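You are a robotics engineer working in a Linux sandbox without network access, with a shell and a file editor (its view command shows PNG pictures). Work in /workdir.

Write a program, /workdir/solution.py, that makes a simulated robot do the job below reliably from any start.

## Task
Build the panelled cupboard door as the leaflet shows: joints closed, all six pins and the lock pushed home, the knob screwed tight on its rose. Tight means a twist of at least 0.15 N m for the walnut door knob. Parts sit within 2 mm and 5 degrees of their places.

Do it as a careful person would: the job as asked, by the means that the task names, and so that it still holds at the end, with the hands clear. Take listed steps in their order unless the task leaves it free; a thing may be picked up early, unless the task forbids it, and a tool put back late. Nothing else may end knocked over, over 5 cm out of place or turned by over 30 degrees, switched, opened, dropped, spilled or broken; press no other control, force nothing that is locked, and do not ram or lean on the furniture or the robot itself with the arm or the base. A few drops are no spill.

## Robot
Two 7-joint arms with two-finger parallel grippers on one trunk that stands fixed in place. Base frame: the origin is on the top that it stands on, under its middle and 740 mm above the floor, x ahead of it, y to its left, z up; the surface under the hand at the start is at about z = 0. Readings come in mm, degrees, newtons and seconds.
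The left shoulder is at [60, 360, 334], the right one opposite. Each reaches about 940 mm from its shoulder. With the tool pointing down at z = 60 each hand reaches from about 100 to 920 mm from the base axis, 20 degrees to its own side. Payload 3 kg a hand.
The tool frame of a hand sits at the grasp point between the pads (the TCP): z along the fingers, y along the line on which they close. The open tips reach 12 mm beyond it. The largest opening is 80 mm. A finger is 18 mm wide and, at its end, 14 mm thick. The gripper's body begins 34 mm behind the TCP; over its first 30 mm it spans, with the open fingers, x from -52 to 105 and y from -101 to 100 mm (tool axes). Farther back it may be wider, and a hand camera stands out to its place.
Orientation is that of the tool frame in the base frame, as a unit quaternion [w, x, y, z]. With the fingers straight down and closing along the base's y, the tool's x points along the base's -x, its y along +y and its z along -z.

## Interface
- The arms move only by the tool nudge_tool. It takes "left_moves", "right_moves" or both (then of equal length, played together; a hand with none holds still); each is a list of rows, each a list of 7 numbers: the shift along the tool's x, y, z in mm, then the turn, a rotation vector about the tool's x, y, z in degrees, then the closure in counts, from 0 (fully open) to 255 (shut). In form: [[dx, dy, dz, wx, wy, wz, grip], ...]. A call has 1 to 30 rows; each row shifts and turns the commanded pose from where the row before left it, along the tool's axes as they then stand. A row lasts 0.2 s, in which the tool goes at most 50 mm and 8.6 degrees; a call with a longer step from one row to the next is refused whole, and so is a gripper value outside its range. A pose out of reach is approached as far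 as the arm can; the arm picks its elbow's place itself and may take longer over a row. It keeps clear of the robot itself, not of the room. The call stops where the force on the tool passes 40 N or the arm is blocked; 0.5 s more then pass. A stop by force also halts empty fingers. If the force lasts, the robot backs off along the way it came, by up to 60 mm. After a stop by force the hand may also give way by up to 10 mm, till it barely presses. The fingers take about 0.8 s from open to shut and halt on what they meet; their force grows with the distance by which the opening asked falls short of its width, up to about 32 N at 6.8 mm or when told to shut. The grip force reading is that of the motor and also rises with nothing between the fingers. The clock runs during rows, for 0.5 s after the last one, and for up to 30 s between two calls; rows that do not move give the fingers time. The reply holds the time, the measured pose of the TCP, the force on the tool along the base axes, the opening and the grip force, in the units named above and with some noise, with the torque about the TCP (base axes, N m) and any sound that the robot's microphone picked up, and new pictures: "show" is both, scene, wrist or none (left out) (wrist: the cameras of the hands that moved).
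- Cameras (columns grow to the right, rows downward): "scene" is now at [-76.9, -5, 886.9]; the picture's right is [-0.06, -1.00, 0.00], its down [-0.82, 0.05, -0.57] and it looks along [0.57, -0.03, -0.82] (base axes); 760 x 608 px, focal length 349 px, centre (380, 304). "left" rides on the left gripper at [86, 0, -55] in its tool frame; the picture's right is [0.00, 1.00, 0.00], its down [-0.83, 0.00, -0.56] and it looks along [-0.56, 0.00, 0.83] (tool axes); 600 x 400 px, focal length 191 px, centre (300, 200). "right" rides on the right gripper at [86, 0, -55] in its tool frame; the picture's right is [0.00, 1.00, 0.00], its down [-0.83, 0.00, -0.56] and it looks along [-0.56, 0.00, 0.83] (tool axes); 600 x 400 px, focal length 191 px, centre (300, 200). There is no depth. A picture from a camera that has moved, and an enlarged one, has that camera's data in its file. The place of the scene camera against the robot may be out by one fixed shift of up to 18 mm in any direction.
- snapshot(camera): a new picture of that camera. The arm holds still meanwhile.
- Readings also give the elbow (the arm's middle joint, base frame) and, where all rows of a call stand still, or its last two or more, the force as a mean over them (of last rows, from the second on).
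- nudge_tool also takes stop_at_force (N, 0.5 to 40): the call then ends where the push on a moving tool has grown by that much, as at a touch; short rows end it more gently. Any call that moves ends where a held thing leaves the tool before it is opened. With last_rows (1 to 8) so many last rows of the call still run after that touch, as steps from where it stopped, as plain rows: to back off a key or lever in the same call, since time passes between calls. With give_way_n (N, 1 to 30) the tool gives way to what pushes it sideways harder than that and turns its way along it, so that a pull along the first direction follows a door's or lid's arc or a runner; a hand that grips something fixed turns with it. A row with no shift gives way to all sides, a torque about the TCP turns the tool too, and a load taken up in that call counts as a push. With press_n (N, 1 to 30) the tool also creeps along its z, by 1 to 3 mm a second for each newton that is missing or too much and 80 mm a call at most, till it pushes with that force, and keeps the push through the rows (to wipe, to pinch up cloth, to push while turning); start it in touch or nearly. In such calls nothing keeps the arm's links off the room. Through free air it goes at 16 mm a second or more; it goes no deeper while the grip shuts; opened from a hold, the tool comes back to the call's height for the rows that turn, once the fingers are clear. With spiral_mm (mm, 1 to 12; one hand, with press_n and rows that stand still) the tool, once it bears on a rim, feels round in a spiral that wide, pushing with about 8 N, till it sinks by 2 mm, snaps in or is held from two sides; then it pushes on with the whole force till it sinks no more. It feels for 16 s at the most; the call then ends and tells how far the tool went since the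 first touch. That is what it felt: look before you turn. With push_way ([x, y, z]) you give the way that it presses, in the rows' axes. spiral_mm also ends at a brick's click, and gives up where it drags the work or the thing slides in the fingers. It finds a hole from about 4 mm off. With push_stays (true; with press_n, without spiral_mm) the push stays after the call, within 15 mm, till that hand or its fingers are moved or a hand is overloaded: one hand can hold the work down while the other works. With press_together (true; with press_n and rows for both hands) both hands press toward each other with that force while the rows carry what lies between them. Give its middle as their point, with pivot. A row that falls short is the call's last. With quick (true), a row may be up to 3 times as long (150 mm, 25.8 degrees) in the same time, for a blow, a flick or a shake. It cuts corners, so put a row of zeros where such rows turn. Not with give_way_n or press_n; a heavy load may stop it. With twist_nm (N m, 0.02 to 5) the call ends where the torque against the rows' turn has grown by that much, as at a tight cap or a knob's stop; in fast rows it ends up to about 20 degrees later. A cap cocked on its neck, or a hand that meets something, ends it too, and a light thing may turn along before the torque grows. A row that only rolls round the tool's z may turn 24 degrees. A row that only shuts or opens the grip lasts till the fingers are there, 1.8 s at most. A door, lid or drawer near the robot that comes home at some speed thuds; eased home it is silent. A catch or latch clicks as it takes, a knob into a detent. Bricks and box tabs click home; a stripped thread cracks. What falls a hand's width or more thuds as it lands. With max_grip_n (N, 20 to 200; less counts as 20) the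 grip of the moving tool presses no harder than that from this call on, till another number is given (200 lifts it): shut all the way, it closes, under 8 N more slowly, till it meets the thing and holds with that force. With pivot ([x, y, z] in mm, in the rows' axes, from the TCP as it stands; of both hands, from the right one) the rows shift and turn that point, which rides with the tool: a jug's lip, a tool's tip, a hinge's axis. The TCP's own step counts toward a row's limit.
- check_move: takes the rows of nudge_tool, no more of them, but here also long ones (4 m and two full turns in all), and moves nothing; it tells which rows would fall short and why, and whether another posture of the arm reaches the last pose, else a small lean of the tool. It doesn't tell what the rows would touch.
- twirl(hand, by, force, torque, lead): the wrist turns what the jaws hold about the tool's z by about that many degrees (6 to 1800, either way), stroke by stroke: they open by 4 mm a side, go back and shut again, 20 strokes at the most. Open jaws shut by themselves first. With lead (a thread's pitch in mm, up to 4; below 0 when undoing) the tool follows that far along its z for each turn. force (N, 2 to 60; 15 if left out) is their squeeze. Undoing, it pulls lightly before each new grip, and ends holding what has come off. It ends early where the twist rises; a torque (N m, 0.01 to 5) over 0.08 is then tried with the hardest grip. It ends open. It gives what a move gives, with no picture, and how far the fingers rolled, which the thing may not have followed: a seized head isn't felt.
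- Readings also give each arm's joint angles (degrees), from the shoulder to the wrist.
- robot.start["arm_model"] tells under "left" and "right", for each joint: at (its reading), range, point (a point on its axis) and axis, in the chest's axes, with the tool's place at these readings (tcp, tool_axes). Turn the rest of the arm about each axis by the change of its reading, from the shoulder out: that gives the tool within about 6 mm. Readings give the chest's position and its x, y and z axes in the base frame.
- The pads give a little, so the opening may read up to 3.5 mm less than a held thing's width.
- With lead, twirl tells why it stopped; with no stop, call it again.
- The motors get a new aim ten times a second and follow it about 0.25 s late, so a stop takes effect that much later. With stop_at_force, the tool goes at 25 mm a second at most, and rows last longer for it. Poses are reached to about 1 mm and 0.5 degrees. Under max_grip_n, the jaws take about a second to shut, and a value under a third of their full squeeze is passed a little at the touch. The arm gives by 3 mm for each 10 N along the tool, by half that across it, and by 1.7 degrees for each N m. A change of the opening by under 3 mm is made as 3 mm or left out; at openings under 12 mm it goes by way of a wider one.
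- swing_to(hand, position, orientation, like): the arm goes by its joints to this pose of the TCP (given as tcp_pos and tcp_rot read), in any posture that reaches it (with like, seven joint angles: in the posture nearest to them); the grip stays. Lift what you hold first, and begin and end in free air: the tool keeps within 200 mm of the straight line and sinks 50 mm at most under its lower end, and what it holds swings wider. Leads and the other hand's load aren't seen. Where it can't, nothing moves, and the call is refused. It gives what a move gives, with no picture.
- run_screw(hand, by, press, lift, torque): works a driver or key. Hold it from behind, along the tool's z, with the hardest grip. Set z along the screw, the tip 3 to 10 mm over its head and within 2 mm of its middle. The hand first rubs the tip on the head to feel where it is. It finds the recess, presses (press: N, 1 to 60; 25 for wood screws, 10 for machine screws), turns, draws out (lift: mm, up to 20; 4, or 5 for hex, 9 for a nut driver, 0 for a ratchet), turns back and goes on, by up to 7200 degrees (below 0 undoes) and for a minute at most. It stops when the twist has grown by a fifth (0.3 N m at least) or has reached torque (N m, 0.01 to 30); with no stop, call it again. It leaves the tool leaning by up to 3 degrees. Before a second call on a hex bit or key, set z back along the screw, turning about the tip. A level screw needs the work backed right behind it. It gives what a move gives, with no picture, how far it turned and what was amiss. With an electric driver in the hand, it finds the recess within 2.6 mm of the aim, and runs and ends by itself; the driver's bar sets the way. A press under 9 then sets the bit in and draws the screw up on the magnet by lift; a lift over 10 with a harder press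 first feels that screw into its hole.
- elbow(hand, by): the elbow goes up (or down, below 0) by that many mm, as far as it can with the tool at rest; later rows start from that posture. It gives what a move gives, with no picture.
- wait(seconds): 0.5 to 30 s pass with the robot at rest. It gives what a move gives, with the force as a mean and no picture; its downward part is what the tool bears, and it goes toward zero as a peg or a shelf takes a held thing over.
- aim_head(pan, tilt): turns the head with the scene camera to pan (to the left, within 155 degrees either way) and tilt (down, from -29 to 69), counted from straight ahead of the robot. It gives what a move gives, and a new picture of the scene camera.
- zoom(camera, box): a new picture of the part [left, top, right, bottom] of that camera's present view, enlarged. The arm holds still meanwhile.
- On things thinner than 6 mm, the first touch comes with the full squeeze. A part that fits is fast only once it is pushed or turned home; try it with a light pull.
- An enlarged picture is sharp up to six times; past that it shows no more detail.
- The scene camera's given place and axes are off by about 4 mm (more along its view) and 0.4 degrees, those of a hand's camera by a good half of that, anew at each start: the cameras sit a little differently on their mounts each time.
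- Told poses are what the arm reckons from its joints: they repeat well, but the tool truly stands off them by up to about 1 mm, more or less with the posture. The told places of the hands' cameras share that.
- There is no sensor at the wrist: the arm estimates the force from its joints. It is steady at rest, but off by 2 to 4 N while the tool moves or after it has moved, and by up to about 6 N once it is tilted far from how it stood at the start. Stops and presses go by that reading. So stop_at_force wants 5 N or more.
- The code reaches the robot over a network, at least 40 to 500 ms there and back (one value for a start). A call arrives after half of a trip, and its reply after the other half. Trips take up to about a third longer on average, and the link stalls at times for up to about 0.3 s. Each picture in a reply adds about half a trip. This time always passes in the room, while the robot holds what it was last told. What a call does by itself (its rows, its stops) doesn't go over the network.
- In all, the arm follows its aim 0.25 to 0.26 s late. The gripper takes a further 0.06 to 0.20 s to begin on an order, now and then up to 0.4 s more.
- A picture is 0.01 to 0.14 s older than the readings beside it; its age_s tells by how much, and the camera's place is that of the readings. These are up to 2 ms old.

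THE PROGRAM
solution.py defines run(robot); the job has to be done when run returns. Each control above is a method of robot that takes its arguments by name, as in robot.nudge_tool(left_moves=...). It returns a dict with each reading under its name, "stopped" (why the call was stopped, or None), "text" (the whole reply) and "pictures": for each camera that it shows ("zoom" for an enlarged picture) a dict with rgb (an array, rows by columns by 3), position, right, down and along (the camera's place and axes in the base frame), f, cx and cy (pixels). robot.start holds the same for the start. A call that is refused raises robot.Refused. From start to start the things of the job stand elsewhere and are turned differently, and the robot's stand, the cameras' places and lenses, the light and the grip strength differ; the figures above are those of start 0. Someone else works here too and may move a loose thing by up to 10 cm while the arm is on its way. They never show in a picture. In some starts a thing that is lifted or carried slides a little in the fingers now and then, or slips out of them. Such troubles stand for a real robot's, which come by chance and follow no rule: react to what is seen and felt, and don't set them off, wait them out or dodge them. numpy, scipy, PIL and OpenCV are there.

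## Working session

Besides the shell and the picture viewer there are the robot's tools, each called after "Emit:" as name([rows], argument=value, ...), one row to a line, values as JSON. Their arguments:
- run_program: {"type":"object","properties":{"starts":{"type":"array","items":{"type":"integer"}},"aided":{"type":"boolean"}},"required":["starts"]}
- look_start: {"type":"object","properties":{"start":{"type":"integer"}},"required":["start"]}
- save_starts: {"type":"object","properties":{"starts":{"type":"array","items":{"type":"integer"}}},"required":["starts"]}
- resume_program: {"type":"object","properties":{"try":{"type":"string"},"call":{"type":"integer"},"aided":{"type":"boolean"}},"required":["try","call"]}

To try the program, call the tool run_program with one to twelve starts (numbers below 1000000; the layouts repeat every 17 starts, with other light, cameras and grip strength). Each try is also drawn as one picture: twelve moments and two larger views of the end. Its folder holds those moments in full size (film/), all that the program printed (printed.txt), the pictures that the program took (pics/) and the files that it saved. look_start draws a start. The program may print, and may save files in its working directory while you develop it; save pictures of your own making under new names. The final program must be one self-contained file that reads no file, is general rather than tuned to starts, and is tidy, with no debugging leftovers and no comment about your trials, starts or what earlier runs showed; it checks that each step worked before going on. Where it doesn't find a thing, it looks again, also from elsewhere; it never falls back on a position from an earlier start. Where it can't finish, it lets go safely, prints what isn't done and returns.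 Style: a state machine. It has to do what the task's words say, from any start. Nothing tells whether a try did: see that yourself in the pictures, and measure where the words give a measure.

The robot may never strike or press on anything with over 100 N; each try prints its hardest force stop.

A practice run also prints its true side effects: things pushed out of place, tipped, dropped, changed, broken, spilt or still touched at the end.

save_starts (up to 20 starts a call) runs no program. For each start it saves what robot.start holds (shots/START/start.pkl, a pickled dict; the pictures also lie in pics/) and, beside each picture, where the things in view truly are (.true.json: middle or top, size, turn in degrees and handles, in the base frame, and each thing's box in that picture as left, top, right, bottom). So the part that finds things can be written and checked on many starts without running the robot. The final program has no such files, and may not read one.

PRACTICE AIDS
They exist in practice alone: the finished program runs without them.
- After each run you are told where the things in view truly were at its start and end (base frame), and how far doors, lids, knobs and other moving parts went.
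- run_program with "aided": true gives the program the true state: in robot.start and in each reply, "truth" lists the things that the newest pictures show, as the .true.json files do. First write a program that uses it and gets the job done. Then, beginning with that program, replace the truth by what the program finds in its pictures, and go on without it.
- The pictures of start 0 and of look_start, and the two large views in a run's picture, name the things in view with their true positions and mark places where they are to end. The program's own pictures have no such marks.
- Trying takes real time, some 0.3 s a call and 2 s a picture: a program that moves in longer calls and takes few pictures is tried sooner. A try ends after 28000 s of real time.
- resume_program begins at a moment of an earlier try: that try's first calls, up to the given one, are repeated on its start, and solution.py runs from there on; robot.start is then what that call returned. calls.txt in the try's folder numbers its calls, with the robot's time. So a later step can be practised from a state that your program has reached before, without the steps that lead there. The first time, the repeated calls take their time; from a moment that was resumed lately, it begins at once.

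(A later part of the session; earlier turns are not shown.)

```bash
cd /workdir && cat src/a_geometry.py src/b_kit.py
```

```text
import itertools
from collections import Counter
from dataclasses import dataclass, field, replace
from enum import Enum, auto

import cv2
import numpy as np
from scipy.optimize import least_squares
from scipy.spatial.transform import Rotation

# ---------------------------------------------------------------------------
# Geometry (millimetres and degrees)
# ---------------------------------------------------------------------------

AHEAD, LEFT, UP = np.eye(3)
FINGERS_DOWN = np.diag([-1.0, 1.0, -1.0])


def turn(vector):
    """Rotation matrix of a rotation vector."""
    return Rotation.from_rotvec(np.array(vector, float), degrees=True).as_matrix()


def turn_of(rot):
    """Rotation vector of a rotation matrix."""
    return Rotation.from_matrix(rot).as_rotvec(degrees=True)


def wrap(angle, low=-180.0):
    return (angle - low) % 360.0 + low


def length(vectors):
    return np.linalg.norm(vectors, axis=-1)


def unit(vectors):
    return vectors / (length(vectors)[..., None] + 1e-12)


def angle_between(a, b):
    return np.degrees(np.arccos(np.clip(unit(a) @ unit(b), -1, 1)))


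class Pose:
    """A rigid transform; `a @ b` chains poses or maps points."""

    def __init__(self, pos=(0, 0, 0), rot=None):
        self.pos = np.array(pos, float)
        self.rot = np.eye(3) if rot is None else rot

    def __matmul__(self, other):
        if isinstance(other, Pose):
            return Pose(self.pos + self.rot @ other.pos, self.rot @ other.rot)
        return self.pos + np.asarray(other, float) @ self.rot.T

    @property
    def inv(self):
        return Pose(-self.rot.T @ self.pos, self.rot.T)

    @property
    def axis(self):
        return self.rot[:, 2]

    @property
    def yaw(self):
        r = self.rot
        return np.degrees(np.arctan2(r[1, 0] - r[0, 1], r[0, 0] + r[1, 1]))

    @property
    def tilt(self):
        return angle_between(self.axis, UP)

    def moved(self, shift):
        return Pose(self.pos + shift, self.rot)

    def at_height(self, z):
        return Pose([*self.pos[:2], z], self.rot)

    def levelled(self, z):
        return flat(*self.pos[:2], z, self.yaw)


def flat(x, y, z=0.0, yaw=0.0):
    return Pose([x, y, z], turn(UP * yaw))


def twist(vector):
    """Pose from a shift and a rotation vector."""
    return Pose(vector[:3], turn(vector[3:6]))


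def tool(x, y, z, yaw=0.0, tilt=0.0):
    """Hand pose with the fingers down, tilted about the line they close on."""
    return Pose([x, y, z], turn(UP * yaw) @ turn(-LEFT * tilt) @ FINGERS_DOWN)


def box(xs, ys, zs):
    return np.array(list(itertools.product(xs, ys, zs)), float)


def rectangle(xs, ys, z):
    return np.array([[xs[0], ys[0], z], [xs[1], ys[0], z], [xs[1], ys[1], z], [xs[0], ys[1], z]], float)


def circle(radius, z, x=0.0, y=0.0, count=32):
    a = np.arange(count) * 2 * np.pi / count
    return np.stack([x + radius * np.cos(a), y + radius * np.sin(a), np.full(count, float(z))], axis=1)


def span(half):
    return (-half, half)


def gap(points, pose, boxes):
    """The least distance from the points to boxes that lie in the pose's frame; negative inside."""
    local = pose.inv @ points
    return min(np.maximum(one.min(axis=0) - local, local - one.max(axis=0)).max(axis=1).min(initial=np.inf) for one in boxes)


def grown(points, margin):
    return np.vstack([points + shift for shift in rectangle(span(margin), span(margin), 0)])


# ---------------------------------------------------------------------------
# The kit. A part's frame has its origin under its middle; in the finished door
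# its axes are the door's: x from the hanging to the closing stile, y along them.
# ---------------------------------------------------------------------------

BOARD_Z = 9.0
WOOD = 20.0
DOOR_Z = BOARD_Z + WOOD
JOINT_YS = (-89.0, -5.0, 84.0)
STUD = (3.0, -47.0)
LOCK_HOLE = (3.0, 40.0)
BOARD_IN_DOOR = flat(111, 0)
HALF_TURN = flat(0, 0, 0, 180)


def loop(points):
    """Closed line; lines run with the face that they bound on their left."""
    return np.vstack([points, points[:1]])


def spaced(lines):
    """Points and tangents about every 3 mm along the lines."""
    points, tangents = [], []
    for line in lines:
        for a, b in zip(line[:-1], line[1:]):
            count = max(1, int(length(b - a) / 3))
            points += [a + (b - a) * (i + 0.5) / count for i in range(count)]
            tangents += [unit(b - a)] * count
    return np.reshape(points, (-1, 3)), np.reshape(tangents, (-1, 3))


def filled(solid, pitch):
    """A grid of points that fills a box."""
    ranges = zip(solid.min(axis=0), solid.max(axis=0))
    return box(*(np.linspace(low, high, int((high - low) / pitch) + 2) for low, high in ranges))


@dataclass(eq=False)
class Shape:
    """A kind of thing: its bulk as convex solids, its top edges as lines and holes."""
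    material: str
    width: float
    face: float  # height of the outline that shows from above
    solids: list
    lines: list = field(default_factory=list)
    holes: list = field(default_factory=list)
    round: bool = False

    def __post_init__(self):
        self.corners = np.vstack(self.solids)
        self.height = self.corners[:, 2].max()
        self.middle = np.array([0, 0, self.height / 2])
        self.size = length(self.corners - self.middle).max()
        self.points, self.tangents = spaced(self.lines + [loop(hole)[::-1] for hole in self.holes])
        self.cloud = self.corners if self.round else np.vstack([filled(one, self.width / 5) for one in self.solids])
        self.bulk = np.vstack([self.cloud, self.points])

    def turned(self, vector):
        """The motion that turns the shape about its middle."""
        return Pose(self.middle, turn(vector)) @ Pose(-self.middle)

    def on_side(self, tilt=90):
        """The pose of a turned part that lies along the x axis."""
        return Pose(UP * self.width / 2, turn(LEFT * tilt)) @ Pose(-self.middle)


def rail_shape(width):
    w, t = width / 2, width / 2 - 7
    half = [np.array(line, float) for line in (
        [[-43, -t - 1, WOOD], [-43, -w, WOOD], [43, -w, WOOD], [43, -t - 1, WOOD]],
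        [[49, -t, 14], [67, -t, 14]], [[69, 2 - t, 12], [69, t - 2, 12]], [[67, t, 14], [49, t, 14]])]
    return Shape("oak", width, WOOD, [box(span(43), span(w), (0, WOOD)), box(span(69), span(t), (6, 14))],
                 half + [line * [-1, -1, 1] for line in half], [circle(4.18, 14, x, 0, 16) for x in span(56)])


def stile_shape(hole_x, more_solids=(), more_holes=()):
    return Shape("oak", 38, WOOD, [box(span(19), span(109), (0, WOOD)), *more_solids],
                 [loop(rectangle(span(19), span(109), WOOD))],
                 [circle(4.18, WOOD, hole_x, y, 16) for y in JOINT_YS] + list(more_holes))


def plate_shape(material, depth, breadth, height):
    xs, ys = span(depth / 2), span(breadth / 2)
    return Shape(material, depth, height, [box(xs, ys, (0, height))], [loop(rectangle(xs, ys, height))])


def turned_shape(material, profile, **edges):
    """A lathe-turned part from its (radius, height) profile."""
    solids = [np.vstack([circle(*a), circle(*b)]) for a, b in zip(profile[:-1], profile[1:]) if b[1] > a[1]]
    radius, face = max(profile)
    return Shape(material, 2 * radius, face, solids, round=True, **edges)


BOARD = plate_shape("board", 340, 860, BOARD_Z)
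EASEL_FOOT = plate_shape("paper", 190, 418, 2)
FENCE = plate_shape("oak", 43, 242, 15)
RACK = plate_shape("oak", 68, 110, 15)
PEG = turned_shape("oak", [(7, 0), (7, 14)])
HANGING = stile_shape(6)
CLOSING = stile_shape(-6, [box(span(2.5), span(2.5), (WOOD, 32)) + [*STUD, 0]], [circle(8.25, WOOD, *LOCK_HOLE, 16)])
TOP_RAIL, NARROW_RAIL, WIDE_RAIL = rail_shape(40), rail_shape(32), rail_shape(50)
PANEL = Shape("walnut", 59, 12, [box(span(48.5), span(29.5), (7, 13)), box(span(41), span(22), (0, WOOD))],
              [loop(rectangle(span(48.5), span(29.5), 12))])
PIN = turned_shape("red", [(2, 0), (4, 5), (4, 33.4), (3.4, 34)])
PIN_HEAD = turned_shape("red", [(4, 12), (4, 33.4), (3.4, 34)])
ROSE = turned_shape("brass", [(14, 0), (14, 2.8), (12.65, 4)], lines=[loop(circle(12.7, 4))], holes=[circle(2.9, 4, count=16)])
ROSE_BACK = turned_shape("brass", [(12.65, 0), (14, 1.2), (14, 4)], holes=ROSE.holes)
LOCK = turned_shape("brass", [(7.1, 0), (8, 1.5), (8, 18), (10.5, 18), (10.5, 26), (9.5, 27)], holes=[circle(5.65, 27, count=16)])
KNOB = turned_shape("walnut", [(9, 0), (9, 3), (6.8, 9), (6.8, 13), (14, 17), (14, 25), (11, 28.5), (4, 29.5)])

FIXTURES = [(FENCE, flat(-11.5, 0, BOARD_Z)), (RACK, flat(144, 222, BOARD_Z)), (PEG, flat(233, 200, BOARD_Z))]
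STORED_AT = {PIN: 12.0, ROSE: 19.0}  # heights in the rack and on the peg
GRIP_HEIGHT = {PANEL: 16.0, PIN: 34.0, ROSE: 10.0, LOCK: 31.7, KNOB: 26.0}
WAISTS = {PIN: (29, 18, 10), ROSE: (2,), LOCK: (22,), KNOB: (21,)}  # where a toppled part can be held


@dataclass(eq=False)
class Place:
    """Where a part belongs, in the door's frame, and how far it has got."""
    name: str
    shape: Shape
    home: Pose
    start: Pose  # where it is set down or has entered its hole
    room: list  # boxes that must be empty for the part and the fingers
    groove: int = 0  # the side, along y, of a rail's only groove
    at: Pose = None
    tight: bool = False
    done: bool = False

    @property
    def joint_gap(self):
        """How far a part that slides in still stands out; a stile at its worse end."""
        return self.at.pos[0] - self.home.pos[0] + abs(np.radians(self.at.yaw)) * 90 * (self.shape is CLOSING)

    @property
    def splay(self):
        """How far the free tenon of an outer rail has swung outward."""
        return -self.groove * (self.at @ [69, 0, 0] - self.home.pos)[1]

    @property
    def goals(self):
        """The poses at the start that look alike."""
        step = {CLOSING: 360, PIN: 30, ROSE: 30, KNOB: 30}.get(self.shape, 180)
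        return [self.start @ flat(0, 0, 0, yaw) for yaw in range(0, 360, step)]


def slid_in(name, shape, x, y, start_x, finger_xs, groove=0):
    reach, side = shape.corners[:, :2].max(axis=0) + 6
    fingers = 62 if shape is CLOSING else side + 18
    room = [box((x, start_x + reach), (y - side, y + side), (0, 60)), box(finger_xs, (y - fingers, y + fingers), (0, 60))]
    return Place(name, shape, flat(x, y, BOARD_Z), flat(start_x, y, BOARD_Z), room, groove)


def put_on(name, shape, x, y, z, entered):
    return Place(name, shape, flat(x, y, z), flat(x, y, entered), [box(span(30), span(30), (DOOR_Z, 70)) + [x, y, 0]])


def leaflet():
    """The places in the leaflet's order; the hanging stile comes ready in its fence."""
    stud, lock_hole = np.add(STUD, (124, 0)), np.add(LOCK_HOLE, (124, 0))
    hanging = flat(0, 0, BOARD_Z)
    return [Place("hanging stile", HANGING, hanging, hanging, [], at=hanging, done=True),
            slid_in("narrow rail", NARROW_RAIL, 62, JOINT_YS[1], 100, (45, 135)),
            slid_in("top rail", TOP_RAIL, 62, JOINT_YS[0], 100, (45, 135), groove=1),
            slid_in("wide rail", WIDE_RAIL, 62, JOINT_YS[2], 100, (45, 135), groove=-1),
            slid_in("upper panel", PANEL, 62, -45, 184, (130, 225)),
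            slid_in("lower panel", PANEL, 62, 35, 184, (130, 225)),
            slid_in("closing stile", CLOSING, 124, 0, 156, (124, 208)),
            *(put_on(f"pin {number}", PIN, x, y, 12, 25)
              for number, (x, y) in enumerate(itertools.product((6, 118), sorted(JOINT_YS, key=abs)[::-1]), 1)),
            put_on("rose", ROSE, *stud, DOOR_Z, 37),
            put_on("lock", LOCK, *lock_hole, 11, 25),
            put_on("knob", KNOB, *stud, 33, 37.8)]
```

```bash
cd /workdir && cat src/d_arm.py src/e_bench.py; cat dev/p/log.py
```

```text
# ---------------------------------------------------------------------------
# The arms
# ---------------------------------------------------------------------------

FULL_OPENING = 80.0
TIP = 12.2
PAD = 9.0  # half the width of a finger
UPPER_ARM, FOREARM = 327.0, 393.0
TOUCH_N, FIRM_N = 6.0, 25.0
HOME_JOINTS = [-18, -27, 0, 148, 0, 58, -18]


class Setback(Exception):
    """A step did not work out; the state machine recovers and tries again."""


def hand_boxes(opening):
    """The bulk of a hand in the tool frame: the two pads first, then the fingers, body, camera and wrist."""
    half = opening / 2
    pad = box(span(PAD), (half, half + 14), (-9, TIP))
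    return [pad, pad * [1, -1, 1], box(span(10.5), span(half + 24), (-21, -9)),
            box(span(11), span(half + 31), (-34, -21)), box(span(32), span(102), (-110, -34)),
            box(span(52), span(55), (-90, -46)), box((0, 95), span(55), (-90, -49)),
            box((0, 108), span(55), (-90, -66)), box(span(60), span(60), (-300, -90))]


def zoom_box(view, points):
    """The box of the picture's proportions that holds the points."""
    pixels, size = view.project(points), np.array(view.rgb.shape[1::-1])
    low, high = np.clip(pixels.min(axis=0), 0, size), np.clip(pixels.max(axis=0), 0, size)
    extent = size * max(*(high - low) / size, 1 / 6)
    corner = np.clip((low + high - extent) / 2, 0, size - extent)
    return [int(value) for value in (*corner, *(corner + extent))]


def heading(hand):
    return Pose(rot=hand.rot @ FINGERS_DOWN).yaw


class Arm:
    """One arm with its gripper and camera. Every move starts from the measured pose."""

    def __init__(self, robot, side, readings):
        self.robot, self.side, self.readings = robot, side, readings
        self.sign = 1 if side == "left" else -1
        self.shoulder = np.array([60.0, 360.0 * self.sign, 334.0])
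        self.home = tool(420, 480 * self.sign, 300)
        self.closure = 0
        self.camera = Camera()
        self.full_view = View(robot.start["pictures"][side], Camera())

    @property
    def pose(self):
        w, x, y, z = self.readings[f"{self.side}_tcp_rot"]
        return Pose(self.readings[f"{self.side}_tcp_pos"], Rotation.from_quat([x, y, z, w]).as_matrix())

    @property
    def opening(self):
        return self.readings[f"{self.side}_gripper_width"]

    def holds(self, width):
        return abs(self.opening - width + 1) < 3 and self.readings[f"{self.side}_gripper_force"] > 8

    def easy_heading(self, point):
        """The hand's heading above a point with the wrist in the middle of its range."""
        x, y, _ = point - self.shoulder
        return np.degrees(np.arctan2(y, x)) - 45 * self.sign

    def roll(self, pose):
        """How far the wrist is turned from the middle of its range; near the ends its joint tells which."""
        roll = wrap(heading(pose) - self.easy_heading(pose.pos))
        now = self.sign * (self.readings[f"{self.side}_joint angles"][6] + 45)
        return now + wrap(roll - now) if abs(roll) > 160 else roll

    def wrist(self, pose):
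        behind = pose.pos - 207 * pose.axis
        inward = (self.shoulder - behind) * [1, 1, 0]
        return behind + 88 * unit(inward - inward @ pose.axis * pose.axis)

    def forearm(self, pose):
        """Points from the wrist to the raised elbow."""
        wrist = self.wrist(pose)
        line, stretch = unit(self.shoulder - wrist), length(self.shoulder - wrist)
        along = (FOREARM ** 2 - UPPER_ARM ** 2 + stretch ** 2) / (2 * stretch)
        return np.linspace(wrist, wrist + along * line + max(0, FOREARM ** 2 - along ** 2) ** 0.5 * unit(UP - line[2] * line), 6)

    def strain(self, pose):
        """Zero for an easy pose, infinite for one out of reach."""
        stretch, roll = length(self.wrist(pose) - self.shoulder), abs(self.roll(pose))
        if not 238 < stretch < 712 or roll > 158:
            return np.inf
        return max(0, stretch - 660, 290 - stretch) / 50 + max(0, roll - 120) / 40

    def path(self, start, goal, step, turn_step):
        """Poses on a line or, if the way is long, an arc round the shoulder. The hand turns the way it has room for."""
        ends = np.array([complex(*(pose.pos - self.shoulder)[:2]) for pose in (start, goal)])
        yaws = np.array([self.easy_heading(pose.pos) + self.roll(pose) for pose in (start, goal)])
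        if abs(wrap(yaws[1] - yaws[0])) < 5 and abs(ends[1] - ends[0]) < 30:
            yaws[1] = yaws[0] + wrap(yaws[1] - yaws[0])
        leans = [turn_of(pose.rot @ FINGERS_DOWN @ turn(-UP * yaw)) for pose, yaw in zip((start, goal), yaws)]
        far = np.hypot(abs(np.log(ends[1] / ends[0])) * abs(ends).max(), goal.pos[2] - start.pos[2])
        count = int(np.ceil(max(far / step, (abs(yaws[1] - yaws[0]) + length(leans[1] - leans[0])) / turn_step, 1)))
        spots = np.linspace(start.pos, goal.pos, count + 1)
        if abs(ends[1] - ends[0]) > 100:
            arc = np.exp(np.linspace(*np.log(ends), count + 1))
            spots[:, :2] = self.shoulder[:2] + np.c_[arc.real, arc.imag]
        turns = zip(np.linspace(*leans, count + 1), np.linspace(*yaws, count + 1))
        return [Pose(spot, turn(lean) @ turn(UP * yaw) @ FINGERS_DOWN) for spot, (lean, yaw) in zip(spots, turns)][1:]

    def rows(self, goals, step, turn_step, pause):
        """Rows through the goals, with `pause` still rows at each so that no corner is cut."""
        poses = [self.pose]
        for goal in goals:
            poses += self.path(poses[-1], goal, step, turn_step) + [goal] * pause
        changes = (a.inv @ b for a, b in zip(poses[:-1], poses[1:]))
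        return [[*change.pos.tolist(), *turn_of(change.rot).tolist(), self.closure] for change in changes]

    def send(self, rows, **options):
        """Play rows; returns why they were stopped, if they were."""
        for first in range(0, len(rows), 30):
            self.readings.update(self.robot.nudge_tool(**{f"{self.side}_moves": rows[first:first + 30]}, **options))
            if self.readings["stopped"]:
                break
        return self.readings["stopped"]

    def reaches(self, *goals):
        try:
            return "fall short" not in self.robot.check_move(**{f"{self.side}_moves": self.rows(goals, 160, 60, 0)})["text"]
        except self.robot.Refused:
            return False

    def move(self, *goals, step=40, touch=None):
        """Go through the goals. With `touch` (N) stop at a contact; returns whether there was one."""
        stop = self.send(self.rows(goals, step, 8, 1), **({"stop_at_force": touch} if touch else {}))
        if stop and not (touch and "as much as was asked" in stop):
            raise Setback(stop)
        miss = self.pose.inv @ goals[-1]
        if not touch and (length(miss.pos) > 10 or length(turn_of(miss.rot)) > 5):
            raise Setback(f"the {self.side} arm fell short of its goal")
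        return bool(stop)

    def feel(self, goal, way, touch=TOUCH_N, beyond=5.0):
        """Go along `way` to a touch near the goal, slowly at the last; returns how far short of it that came."""
        far = (goal.pos - self.pose.pos) @ way > 9
        if not (far and self.move(goal.moved(-6 * way), step=5, touch=touch)):
            self.move(goal.moved(beyond * way), step=1.5, touch=touch)
        return (goal.pos - self.pose.pos) @ way

    def grip(self, opening):
        closure = int(np.clip(round(255 * (1 - opening / FULL_OPENING)), 0, 255))
        if closure != self.closure or abs(self.opening - opening) > 2:
            self.closure = closure
            self.send([[0] * 6 + [closure]])

    def untwist(self):
        """At home, undo the twist that the upper arm gathers on its ways."""
        if abs(self.readings[f"{self.side}_joint angles"][2]) > 30:
            place, rot = (list(self.readings[f"{self.side}_tcp_{key}"]) for key in ("pos", "rot"))
            self.readings.update(self.robot.swing_to(hand=self.side, position=place, orientation=rot, like=HOME_JOINTS))

    def would_show(self, pose, points):
        """Whether the camera would have the points in sight, in front of the fingers."""
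        self.full_view.told = pose @ CAMERA_MOUNT
        pixels, fingers = self.full_view.project(points), self.full_view.project(pose @ [PAD, 0, TIP])
        return np.all((pixels > 10) & (pixels < [2 * fingers[0] - 10, fingers[1]]))

    def look(self, points):
        """An enlarged picture of the points."""
        self.full_view.told = self.pose @ CAMERA_MOUNT
        reply = self.robot.zoom(camera=self.side, box=zoom_box(self.full_view, points))
        return View(reply["pictures"]["zoom"], self.camera, self.opening)


# ---------------------------------------------------------------------------
# The bench: what is where, how it can be taken and where there is room
# ---------------------------------------------------------------------------

SAFE_Z = 54.0  # above everything that stands on the board
PLAY = 7.0  # the jaws open this much wider than a part
EASEL = Pose([110, 0, 0], turn(LEFT * -30)) @ box([0], np.linspace(-225, 225, 31), np.linspace(0, 315, 22))


def floors(shape, near=BOARD_Z):
    """The heights at which a part may rest, the nearest first."""
    return sorted({0, BOARD_Z, STORED_AT.get(shape, BOARD_Z), 18, 24, DOOR_Z}, key=lambda floor: abs(floor - near))


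def on_peg(rose):
    return abs(rose.pos[2] - STORED_AT[ROSE]) < 3


@dataclass
class Hold:
    """A way to take a part: the hand's pose, the part's once the jaws have shut, and what speaks against it."""
    cost: float
    hand: Pose
    part: Pose
    width: float
    grounded: bool = False  # the fingertips go down to what the part rests on

    @property
    def grip(self):
        return self.part.inv @ self.hand


def posed(shape, pose, rot):
    """The pose with another rotation about the shape's middle."""
    return Pose(pose @ shape.middle - rot @ shape.middle, rot)


def wood_holds(shape, pose):
    """Across the part, in its middle or beside it, with the hand upright or leaning."""
    across = pose.rot[:, 0 if shape is CLOSING else 1]
    level = unit(across * [1, 1, 0])
    righted = turn(unit(np.cross(across, level)) * angle_between(across, level)) @ pose.rot
    part = posed(shape, pose, turn(UP * pose.yaw) if pose.tilt < 3 else righted)
    frame = part @ flat(0, 0, GRIP_HEIGHT.get(shape, 15), 90 * (shape is CLOSING))
    for offset, yaw, tilt in itertools.product((0, 17, -17, 28, -28), (0, 180), (0, 20, -20)):
        yield Hold(abs(offset) / 30 + abs(tilt) / 15, frame @ tool(offset, 0, 0, yaw, tilt), part, shape.width)


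def upright_holds(shape, pose):
    part = posed(shape, pose, turn(UP * pose.yaw))
    grounded = shape is ROSE and not on_peg(part)
    for yaw in range(0, 360, 15 if shape is LOCK else 30):
        yield Hold(0, part @ tool(0, 0, TIP if grounded else GRIP_HEIGHT[shape], yaw), part, shape.width, grounded)


def toppled_holds(shape, pose):
    """Across a toppled part with a corner of the pads, so that the hand can tilt it up; or else by its ends."""
    inverted = pose.tilt > 150
    ground = (pose @ shape.corners)[:, 2].min()
    for yaw in range(0, 180, 45) if inverted else [np.degrees(np.arctan2(*pose.axis[1::-1]))]:
        part = posed(shape, pose, turn(UP * yaw) @ turn(LEFT * (180 if inverted else pose.tilt)))
        for height, way, tilt in itertools.product(WAISTS[shape], (0, 180), (0, 20, 31, -40, -51)):
            hand, waist = tool(0, 0, 0, yaw + way, tilt), part @ [0, 0, height]
            corner = waist - UP * min(waist[2] - ground, shape.width / 2)
            yield Hold(0.2 * abs(height - WAISTS[shape][0]) + abs(tilt) / 100,
                       hand.moved(corner - hand @ [PAD * np.sign(tilt), 0, TIP]), part, shape.width, True)
        for offset, way in itertools.product(() if inverted else (0, 4, -4, 7, -7), span(90)):
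            hand = tool(*(part @ shape.middle)[:2], ground + TIP, yaw + way) @ Pose(AHEAD * offset)
            yield Hold(2 + abs(offset) / 4, hand, part, shape.height, True)


def holds(thing):
    ways = wood_holds if not thing.shape.round else toppled_holds if thing.toppled else upright_holds
    return ways(thing.shape, thing.pose)


def attitudes(thing):
    """How a part may be put aside: righted or, failing that, still toppled. A rose is let go on edge, to fall over."""
    shape = thing.shape
    if not thing.toppled:
        return [Pose()]
    return [shape.on_side(74).moved(UP * 34), shape.turned(AHEAD * 180)] if shape is ROSE else [Pose(), shape.on_side()]


class Bench:
    """The door's frame, the easel, the places of the parts and the parts that still lie about."""

    def __init__(self):
        self.door = None
        self.easel = np.zeros((0, 3))
        self.places = leaflet()
        self.loose = []
        self.refuted = []

    @property
    def board(self):
        return self.door @ BOARD_IN_DOOR

    def place_of(self, shape):
        return next(place for place in self.places if place.shape is shape)

    def outer_rails(self):
        return [place for place in self.places if place.groove]

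    def built(self):
        return [Fit(place.shape, self.door @ place.at, 1.0) for place in self.places if place.at]

    def obstacles(self, but=None):
        if not self.door:
            return self.easel
        things = [Fit(shape, self.door @ pose) for shape, pose in FIXTURES] + self.built() + self.loose
        return np.vstack([self.easel] + [thing.pose @ thing.shape.bulk for thing in things if thing is not but])

    def on_board(self, points, margin=0.0):
        return np.all(np.abs(self.board.inv @ points)[:, :2] < BOARD.corners[:, :2].max(axis=0) + margin, axis=1)

    def headroom(self, points):
        """How high the lowest of the points is above the board or the table."""
        return np.min(points[:, 2] - BOARD_Z * self.on_board(points, 12))

    def clearance(self, arm, hand, boxes, obstacles):
        """How far the hand keeps from the obstacles, its body from the ground and the forearm from the easel."""
        forearm = length(self.easel[:, None] - arm.forearm(hand)).min(initial=np.inf) - 85
        body = self.headroom(hand @ np.vstack(boxes[3:])) if self.door else np.inf
        return min(gap(obstacles[length(obstacles - hand.pos) < 330], hand, boxes), body, forearm)

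    def blockers(self, room, but=None):
        """The loose things that reach into boxes in the door's frame."""
        return [thing for thing in self.loose if thing is not but and gap(thing.pose @ thing.shape.bulk, self.door, room) < 0]

    def refute(self, thing):
        """Rule out a find that a close look did not bear out; a convincing one only the second time."""
        again = any(same_place(thing.shape, thing.pose, other) for other in self.refuted)
        self.refuted.append(replace(thing, support=float(again or thing.support < GOOD)))

    def known(self, shape):
        """What a search for the shape is to pass over."""
        return self.built() + self.loose + [thing for thing in self.refuted if thing.shape is shape]

    def neighbours(self, thing):
        """The loose things that leave no room for a finger beside a thing, the nearest first."""
        def distance(other):
            return gap(other.pose @ other.shape.bulk, thing.pose, [thing.shape.corners])

        return sorted((other for other in self.loose if other is not thing and distance(other) < 22), key=distance)

    def spots(self, thing):
        """Poses on the board, in the door's frame, that leave room all round and to work in; nearest first."""
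        shape, now = thing.shape, self.door.inv @ thing.pose
        obstacles = self.obstacles(thing)
        rooms = [one for place in self.places if not place.done or place.shape is CLOSING for one in place.room]
        poses = [flat(x, y, BOARD_Z, yaw) for x in range(-20, 261, 20) for y in range(-400, 401, 25)
                 for yaw in ((0,) if shape.round else (0, 90))]
        room = 50 if thing.toppled else 26
        for pose in sorted(poses, key=lambda pose: length(pose.pos - now.pos) + 0.5 * length(pose.pos - BOARD_IN_DOOR.pos)):
            if (length(pose.pos - now.pos) > 40 and self.on_board(self.door @ pose @ shape.corners, -8).all()
                    and gap(pose @ shape.bulk, Pose(), rooms) > 12 and gap(obstacles, self.door @ pose, [shape.corners]) > room):
                yield pose

    def shoves(self, thing):
        """Short shifts over the board that bring a thing no nearer to any other."""
        obstacles, outline = self.obstacles(thing), [thing.shape.corners]
        least = min(gap(obstacles, thing.pose, outline) - 1, 4)
        for far, yaw in itertools.product((15, 30, 45, 60), range(0, 360, 45)):
            shift = turn(UP * (thing.pose.yaw + yaw)) @ AHEAD * far
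            if (self.on_board(grown(thing.pose.pos[None] + shift, 20)).all()
                    and all(gap(obstacles, thing.pose.moved(share * shift), outline) > least for share in (0.25, 0.5, 0.75, 1))):
                yield shift

    def take_stock(self, views):
        """Find the parts that are not yet built in; the large ones first, since a small one may fit a piece of them."""
        zones = [self.board @ flat(x, y) for x in span(125) for y in (-375, -125, 125, 375)]
        self.loose = []
        missing = Counter(place.shape for place in self.places if not place.at)
        for shape in sorted(missing, key=lambda shape: -shape.size):
            self.loose += locate(views, shape, zones, 130, (STORED_AT.get(shape, BOARD_Z),), missing[shape], self.known(shape))
import pickle,time,traceback
np.set_printoptions(precision=1,suppress=True,linewidth=200)
LOG=[];PICS=[];CUR={'state':'','truth':None,'b':None}
def say(*a):
    LOG.append(' '.join(str(x) for x in a))
def ps(p): return f"[{p.pos[0]:.1f} {p.pos[1]:.1f} {p.pos[2]:.1f} y{p.yaw:.1f} t{p.tilt:.0f}]"
NAME={globals()[k]:k for k in 'HANGING CLOSING TOP_RAIL NARROW_RAIL WIDE_RAIL PANEL PIN PIN_HEAD ROSE ROSE_BACK LOCK KNOB BOARD EASEL_FOOT FENCE RACK'.split()}
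KEY={TOP_RAIL:'top door',NARROW_RAIL:'narrow door',WIDE_RAIL:'wide door',CLOSING:'closing',HANGING:'hanging',PANEL:'walnut panel',PIN:'joint pin',ROSE:'rose',LOCK:'lock',KNOB:'door knob'}
class Tap:
    def __init__(s,robot): s.r=robot; s.start=robot.start; s.Refused=robot.Refused; s.rd=dict(robot.start); s.n=0
    def __getattr__(s,n):
        f=getattr(s.r,n)
        def g(**k):
            s.n+=1
            try: r=f(**k)
            except s.Refused as e: say('      REFUSED',n,str(e)[:200]); raise
            b=CUR['b']
            if n in('zoom','snapshot'):
                c=k['camera']; cam=b.scene if c=='scene' else b.arms[c=='right'].camera; d=b.bench.door
                PICS.append(dict(name=CUR['state'],hand=c,pic=list(r['pictures'].values())[0],w=s.rd.get(c+'_gripper_width'),truth=r.get('truth'),corr=(cam.correction.pos,cam.correction.rot),grey=cam.grey,door=d and (d.pos,d.rot)))
                say(f'      pic {len(PICS)-1} {c}')
                if r.get('truth') and d and c!='scene' and b.place:
                    sh=b.errand.thing.shape if CUR['state'].startswith(('examine','carry')) else b.place.shape
                    P=b.arm.pose.pos; T=[t for t in r['truth'] if KEY[sh] in t['name']]
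                    if T:
                        t=min(T,key=lambda t:length((np.array(t['centre'])-P)[:2])); say(f"    true {(d.inv@np.array(t['centre'],float))[:2]} z{t['foot_top_z']} y{wrap(t['yaw']-90-d.yaw):.0f} t{t['tilt']}")
            elif n=='check_move':
                if 'short' in r['text']: say('      check',list(k)[0][0],r['text'][:130].replace('\n',' '))
            else:
                s.rd.update(r); h=k.get('hand') or list(k)[0].split('_')[0]
                if h in('left','right'):
                    w,x,y,z=r[h+'_tcp_rot']; P=Pose(r[h+'_tcp_pos'],Rotation.from_quat([x,y,z,w]).as_matrix()); d=b.bench.door; P=d.inv@P if d else P
                    ex=[l for l in r['text'].split('\n') if l and not l.startswith(('stops so','left_','right_','clock','chest','head','left joints','right joints','stopped in'))]
                    st=(r['stopped'] or ''); st='TOUCH' if 'as much as was asked' in st else st
                    say(f"      #{s.n} {n[:5]} {h[0]} {P.pos} y{heading(P):.0f} w{r[h+'_gripper_width']} g{r[h+'_gripper_force']:.0f} F{np.array(r[h+'_ft_force'])} j3={r[h+'_joint angles'][2]:.0f} e{r[h+'_elbow'][2]:.0f}",st[:120],' | '.join(ex)[:160])
            return r
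        return g
_fit=fit
def fit(views,shape,start,*a,**k):
    f=_fit(views,shape,start,*a,**k)
    if CUR.get('depth',0)==0 and CUR['b'].bench.door: CUR['fits'].append(f)
    return f
_locate=locate
def locate(views,shape,*a,**k):
    CUR['depth']=1
    try: F=_locate(views,shape,*a,**k)
    finally: CUR['depth']=0
    d=CUR['b'].bench.door or Pose()
    say('    loc',NAME[shape],*[f"{f.support:.2f}{ps(d.inv@f.pose)}" for f in F])
    return F
def wrap_state(n):
    f=getattr(Builder,n)
    def g(self):
        CUR['state']=n+' '+(self.place.name if self.place else ''); CUR['fits']=[]; t=time.process_time(); d0=self.bench.door
        say(f"{n.upper()} {self.place.name if self.place else ''} t={self.arm.readings['clock']:.0f} call={self.robot.n}")
        try: return f(self)
        except Exception as e:
            say('  SETBACK' if isinstance(e,Setback) else '  ERROR '+traceback.format_exc(),e); raise
        finally:
            d=self.bench.door
            for s in dict.fromkeys(x.shape for x in CUR['fits']):
                F=sorted((x for x in CUR['fits'] if x.shape is s),key=lambda x:-x.evidence)[:2]
                say('    fit',NAME[s],*[f"{x.support:.2f}/{x.evidence:.0f}{ps(d.inv@x.pose)}" for x in F])
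            if d0 and d is not d0: say('    door moved',ps(d0.inv@d),'now',ps(d))
            c=self.course
            if n in('choose','examine','make_room') and c and c.hold: say('    course',c.arm.side,f"{c.cost:.2f}",'grip',c.hold.grip.pos,round(heading(c.hold.hand)),'tilts',[round(180-h.tilt) for h in c.hands],'w',c.hold.width,'goal',c.goal and ps(c.goal))
            if n in('grasp','carry') and self.errand.hold: say('    grip',self.errand.hold.grip.pos,round(180-self.errand.hold.grip.tilt,1))
            if n in('close_up','square_up'): say('    closing at',ps(self.bench.place_of(CLOSING).at))
            if n=='line_up': say('    splay',[round(r.splay,1) for r in self.bench.outer_rails()])
            if n=='inspect' and self.place.at: say('    at',ps(self.place.at),'done' if self.place.done else '')
            if time.process_time()-t>2: say(f'    cpu {time.process_time()-t:.1f}')
            open('log.txt','w').write('\n'.join(LOG)+'\n')
    setattr(Builder,n,g)
for st in State:
    if st is not State.END: wrap_state(st.name.lower())
DONE=0; SKIP=(); AT={}; UPTO=99
def run(robot):
    tap=Tap(robot)
    if DONE:
        tap.start=dict(robot.start); tap.start['pictures']={s:robot.snapshot(camera=s)['pictures'][s] for s in('left','right')}
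    b=CUR['b']=Builder(tap); t=time.time()
    if DONE:
        bal=View.balance
        View.balance=lambda s,p: bal(s,p if s.camera is b.scene else b.bench.door@box(range(-30,130,10),[-150,-140,-130,130,140,150],[9]))
    for i,p in enumerate(b.bench.places[:DONE]):
        if i not in SKIP: p.at,p.done=p.home,True
    for i,p in AT.items(): b.bench.places[i].at=p
    for p in b.bench.places[UPTO:]: p.done=True
    if UPTO<99: b.closed=True
    try: b.run()
    finally:
        pickle.dump(PICS,open('pics.pkl','wb')); last=''; S={}
        for l in LOG:
            if l[0]!=' ': last=l
            if 'SETBACK' in l or 'ERROR' in l:
                m=l.strip()[-500:] if 'ERROR' in l else l.split('): ')[-1].replace('SETBACK','').strip()[:34]
                S.setdefault(last.split(' t=')[0]+': '+m,[]).append(last.split('=')[-1])
        for k,v in S.items(): print(k,'@'+v[0],f'x{len(v)}'*(len(v)>1))
        print(f"real {time.time()-t:.0f} cpu {time.process_time():.0f}")
```

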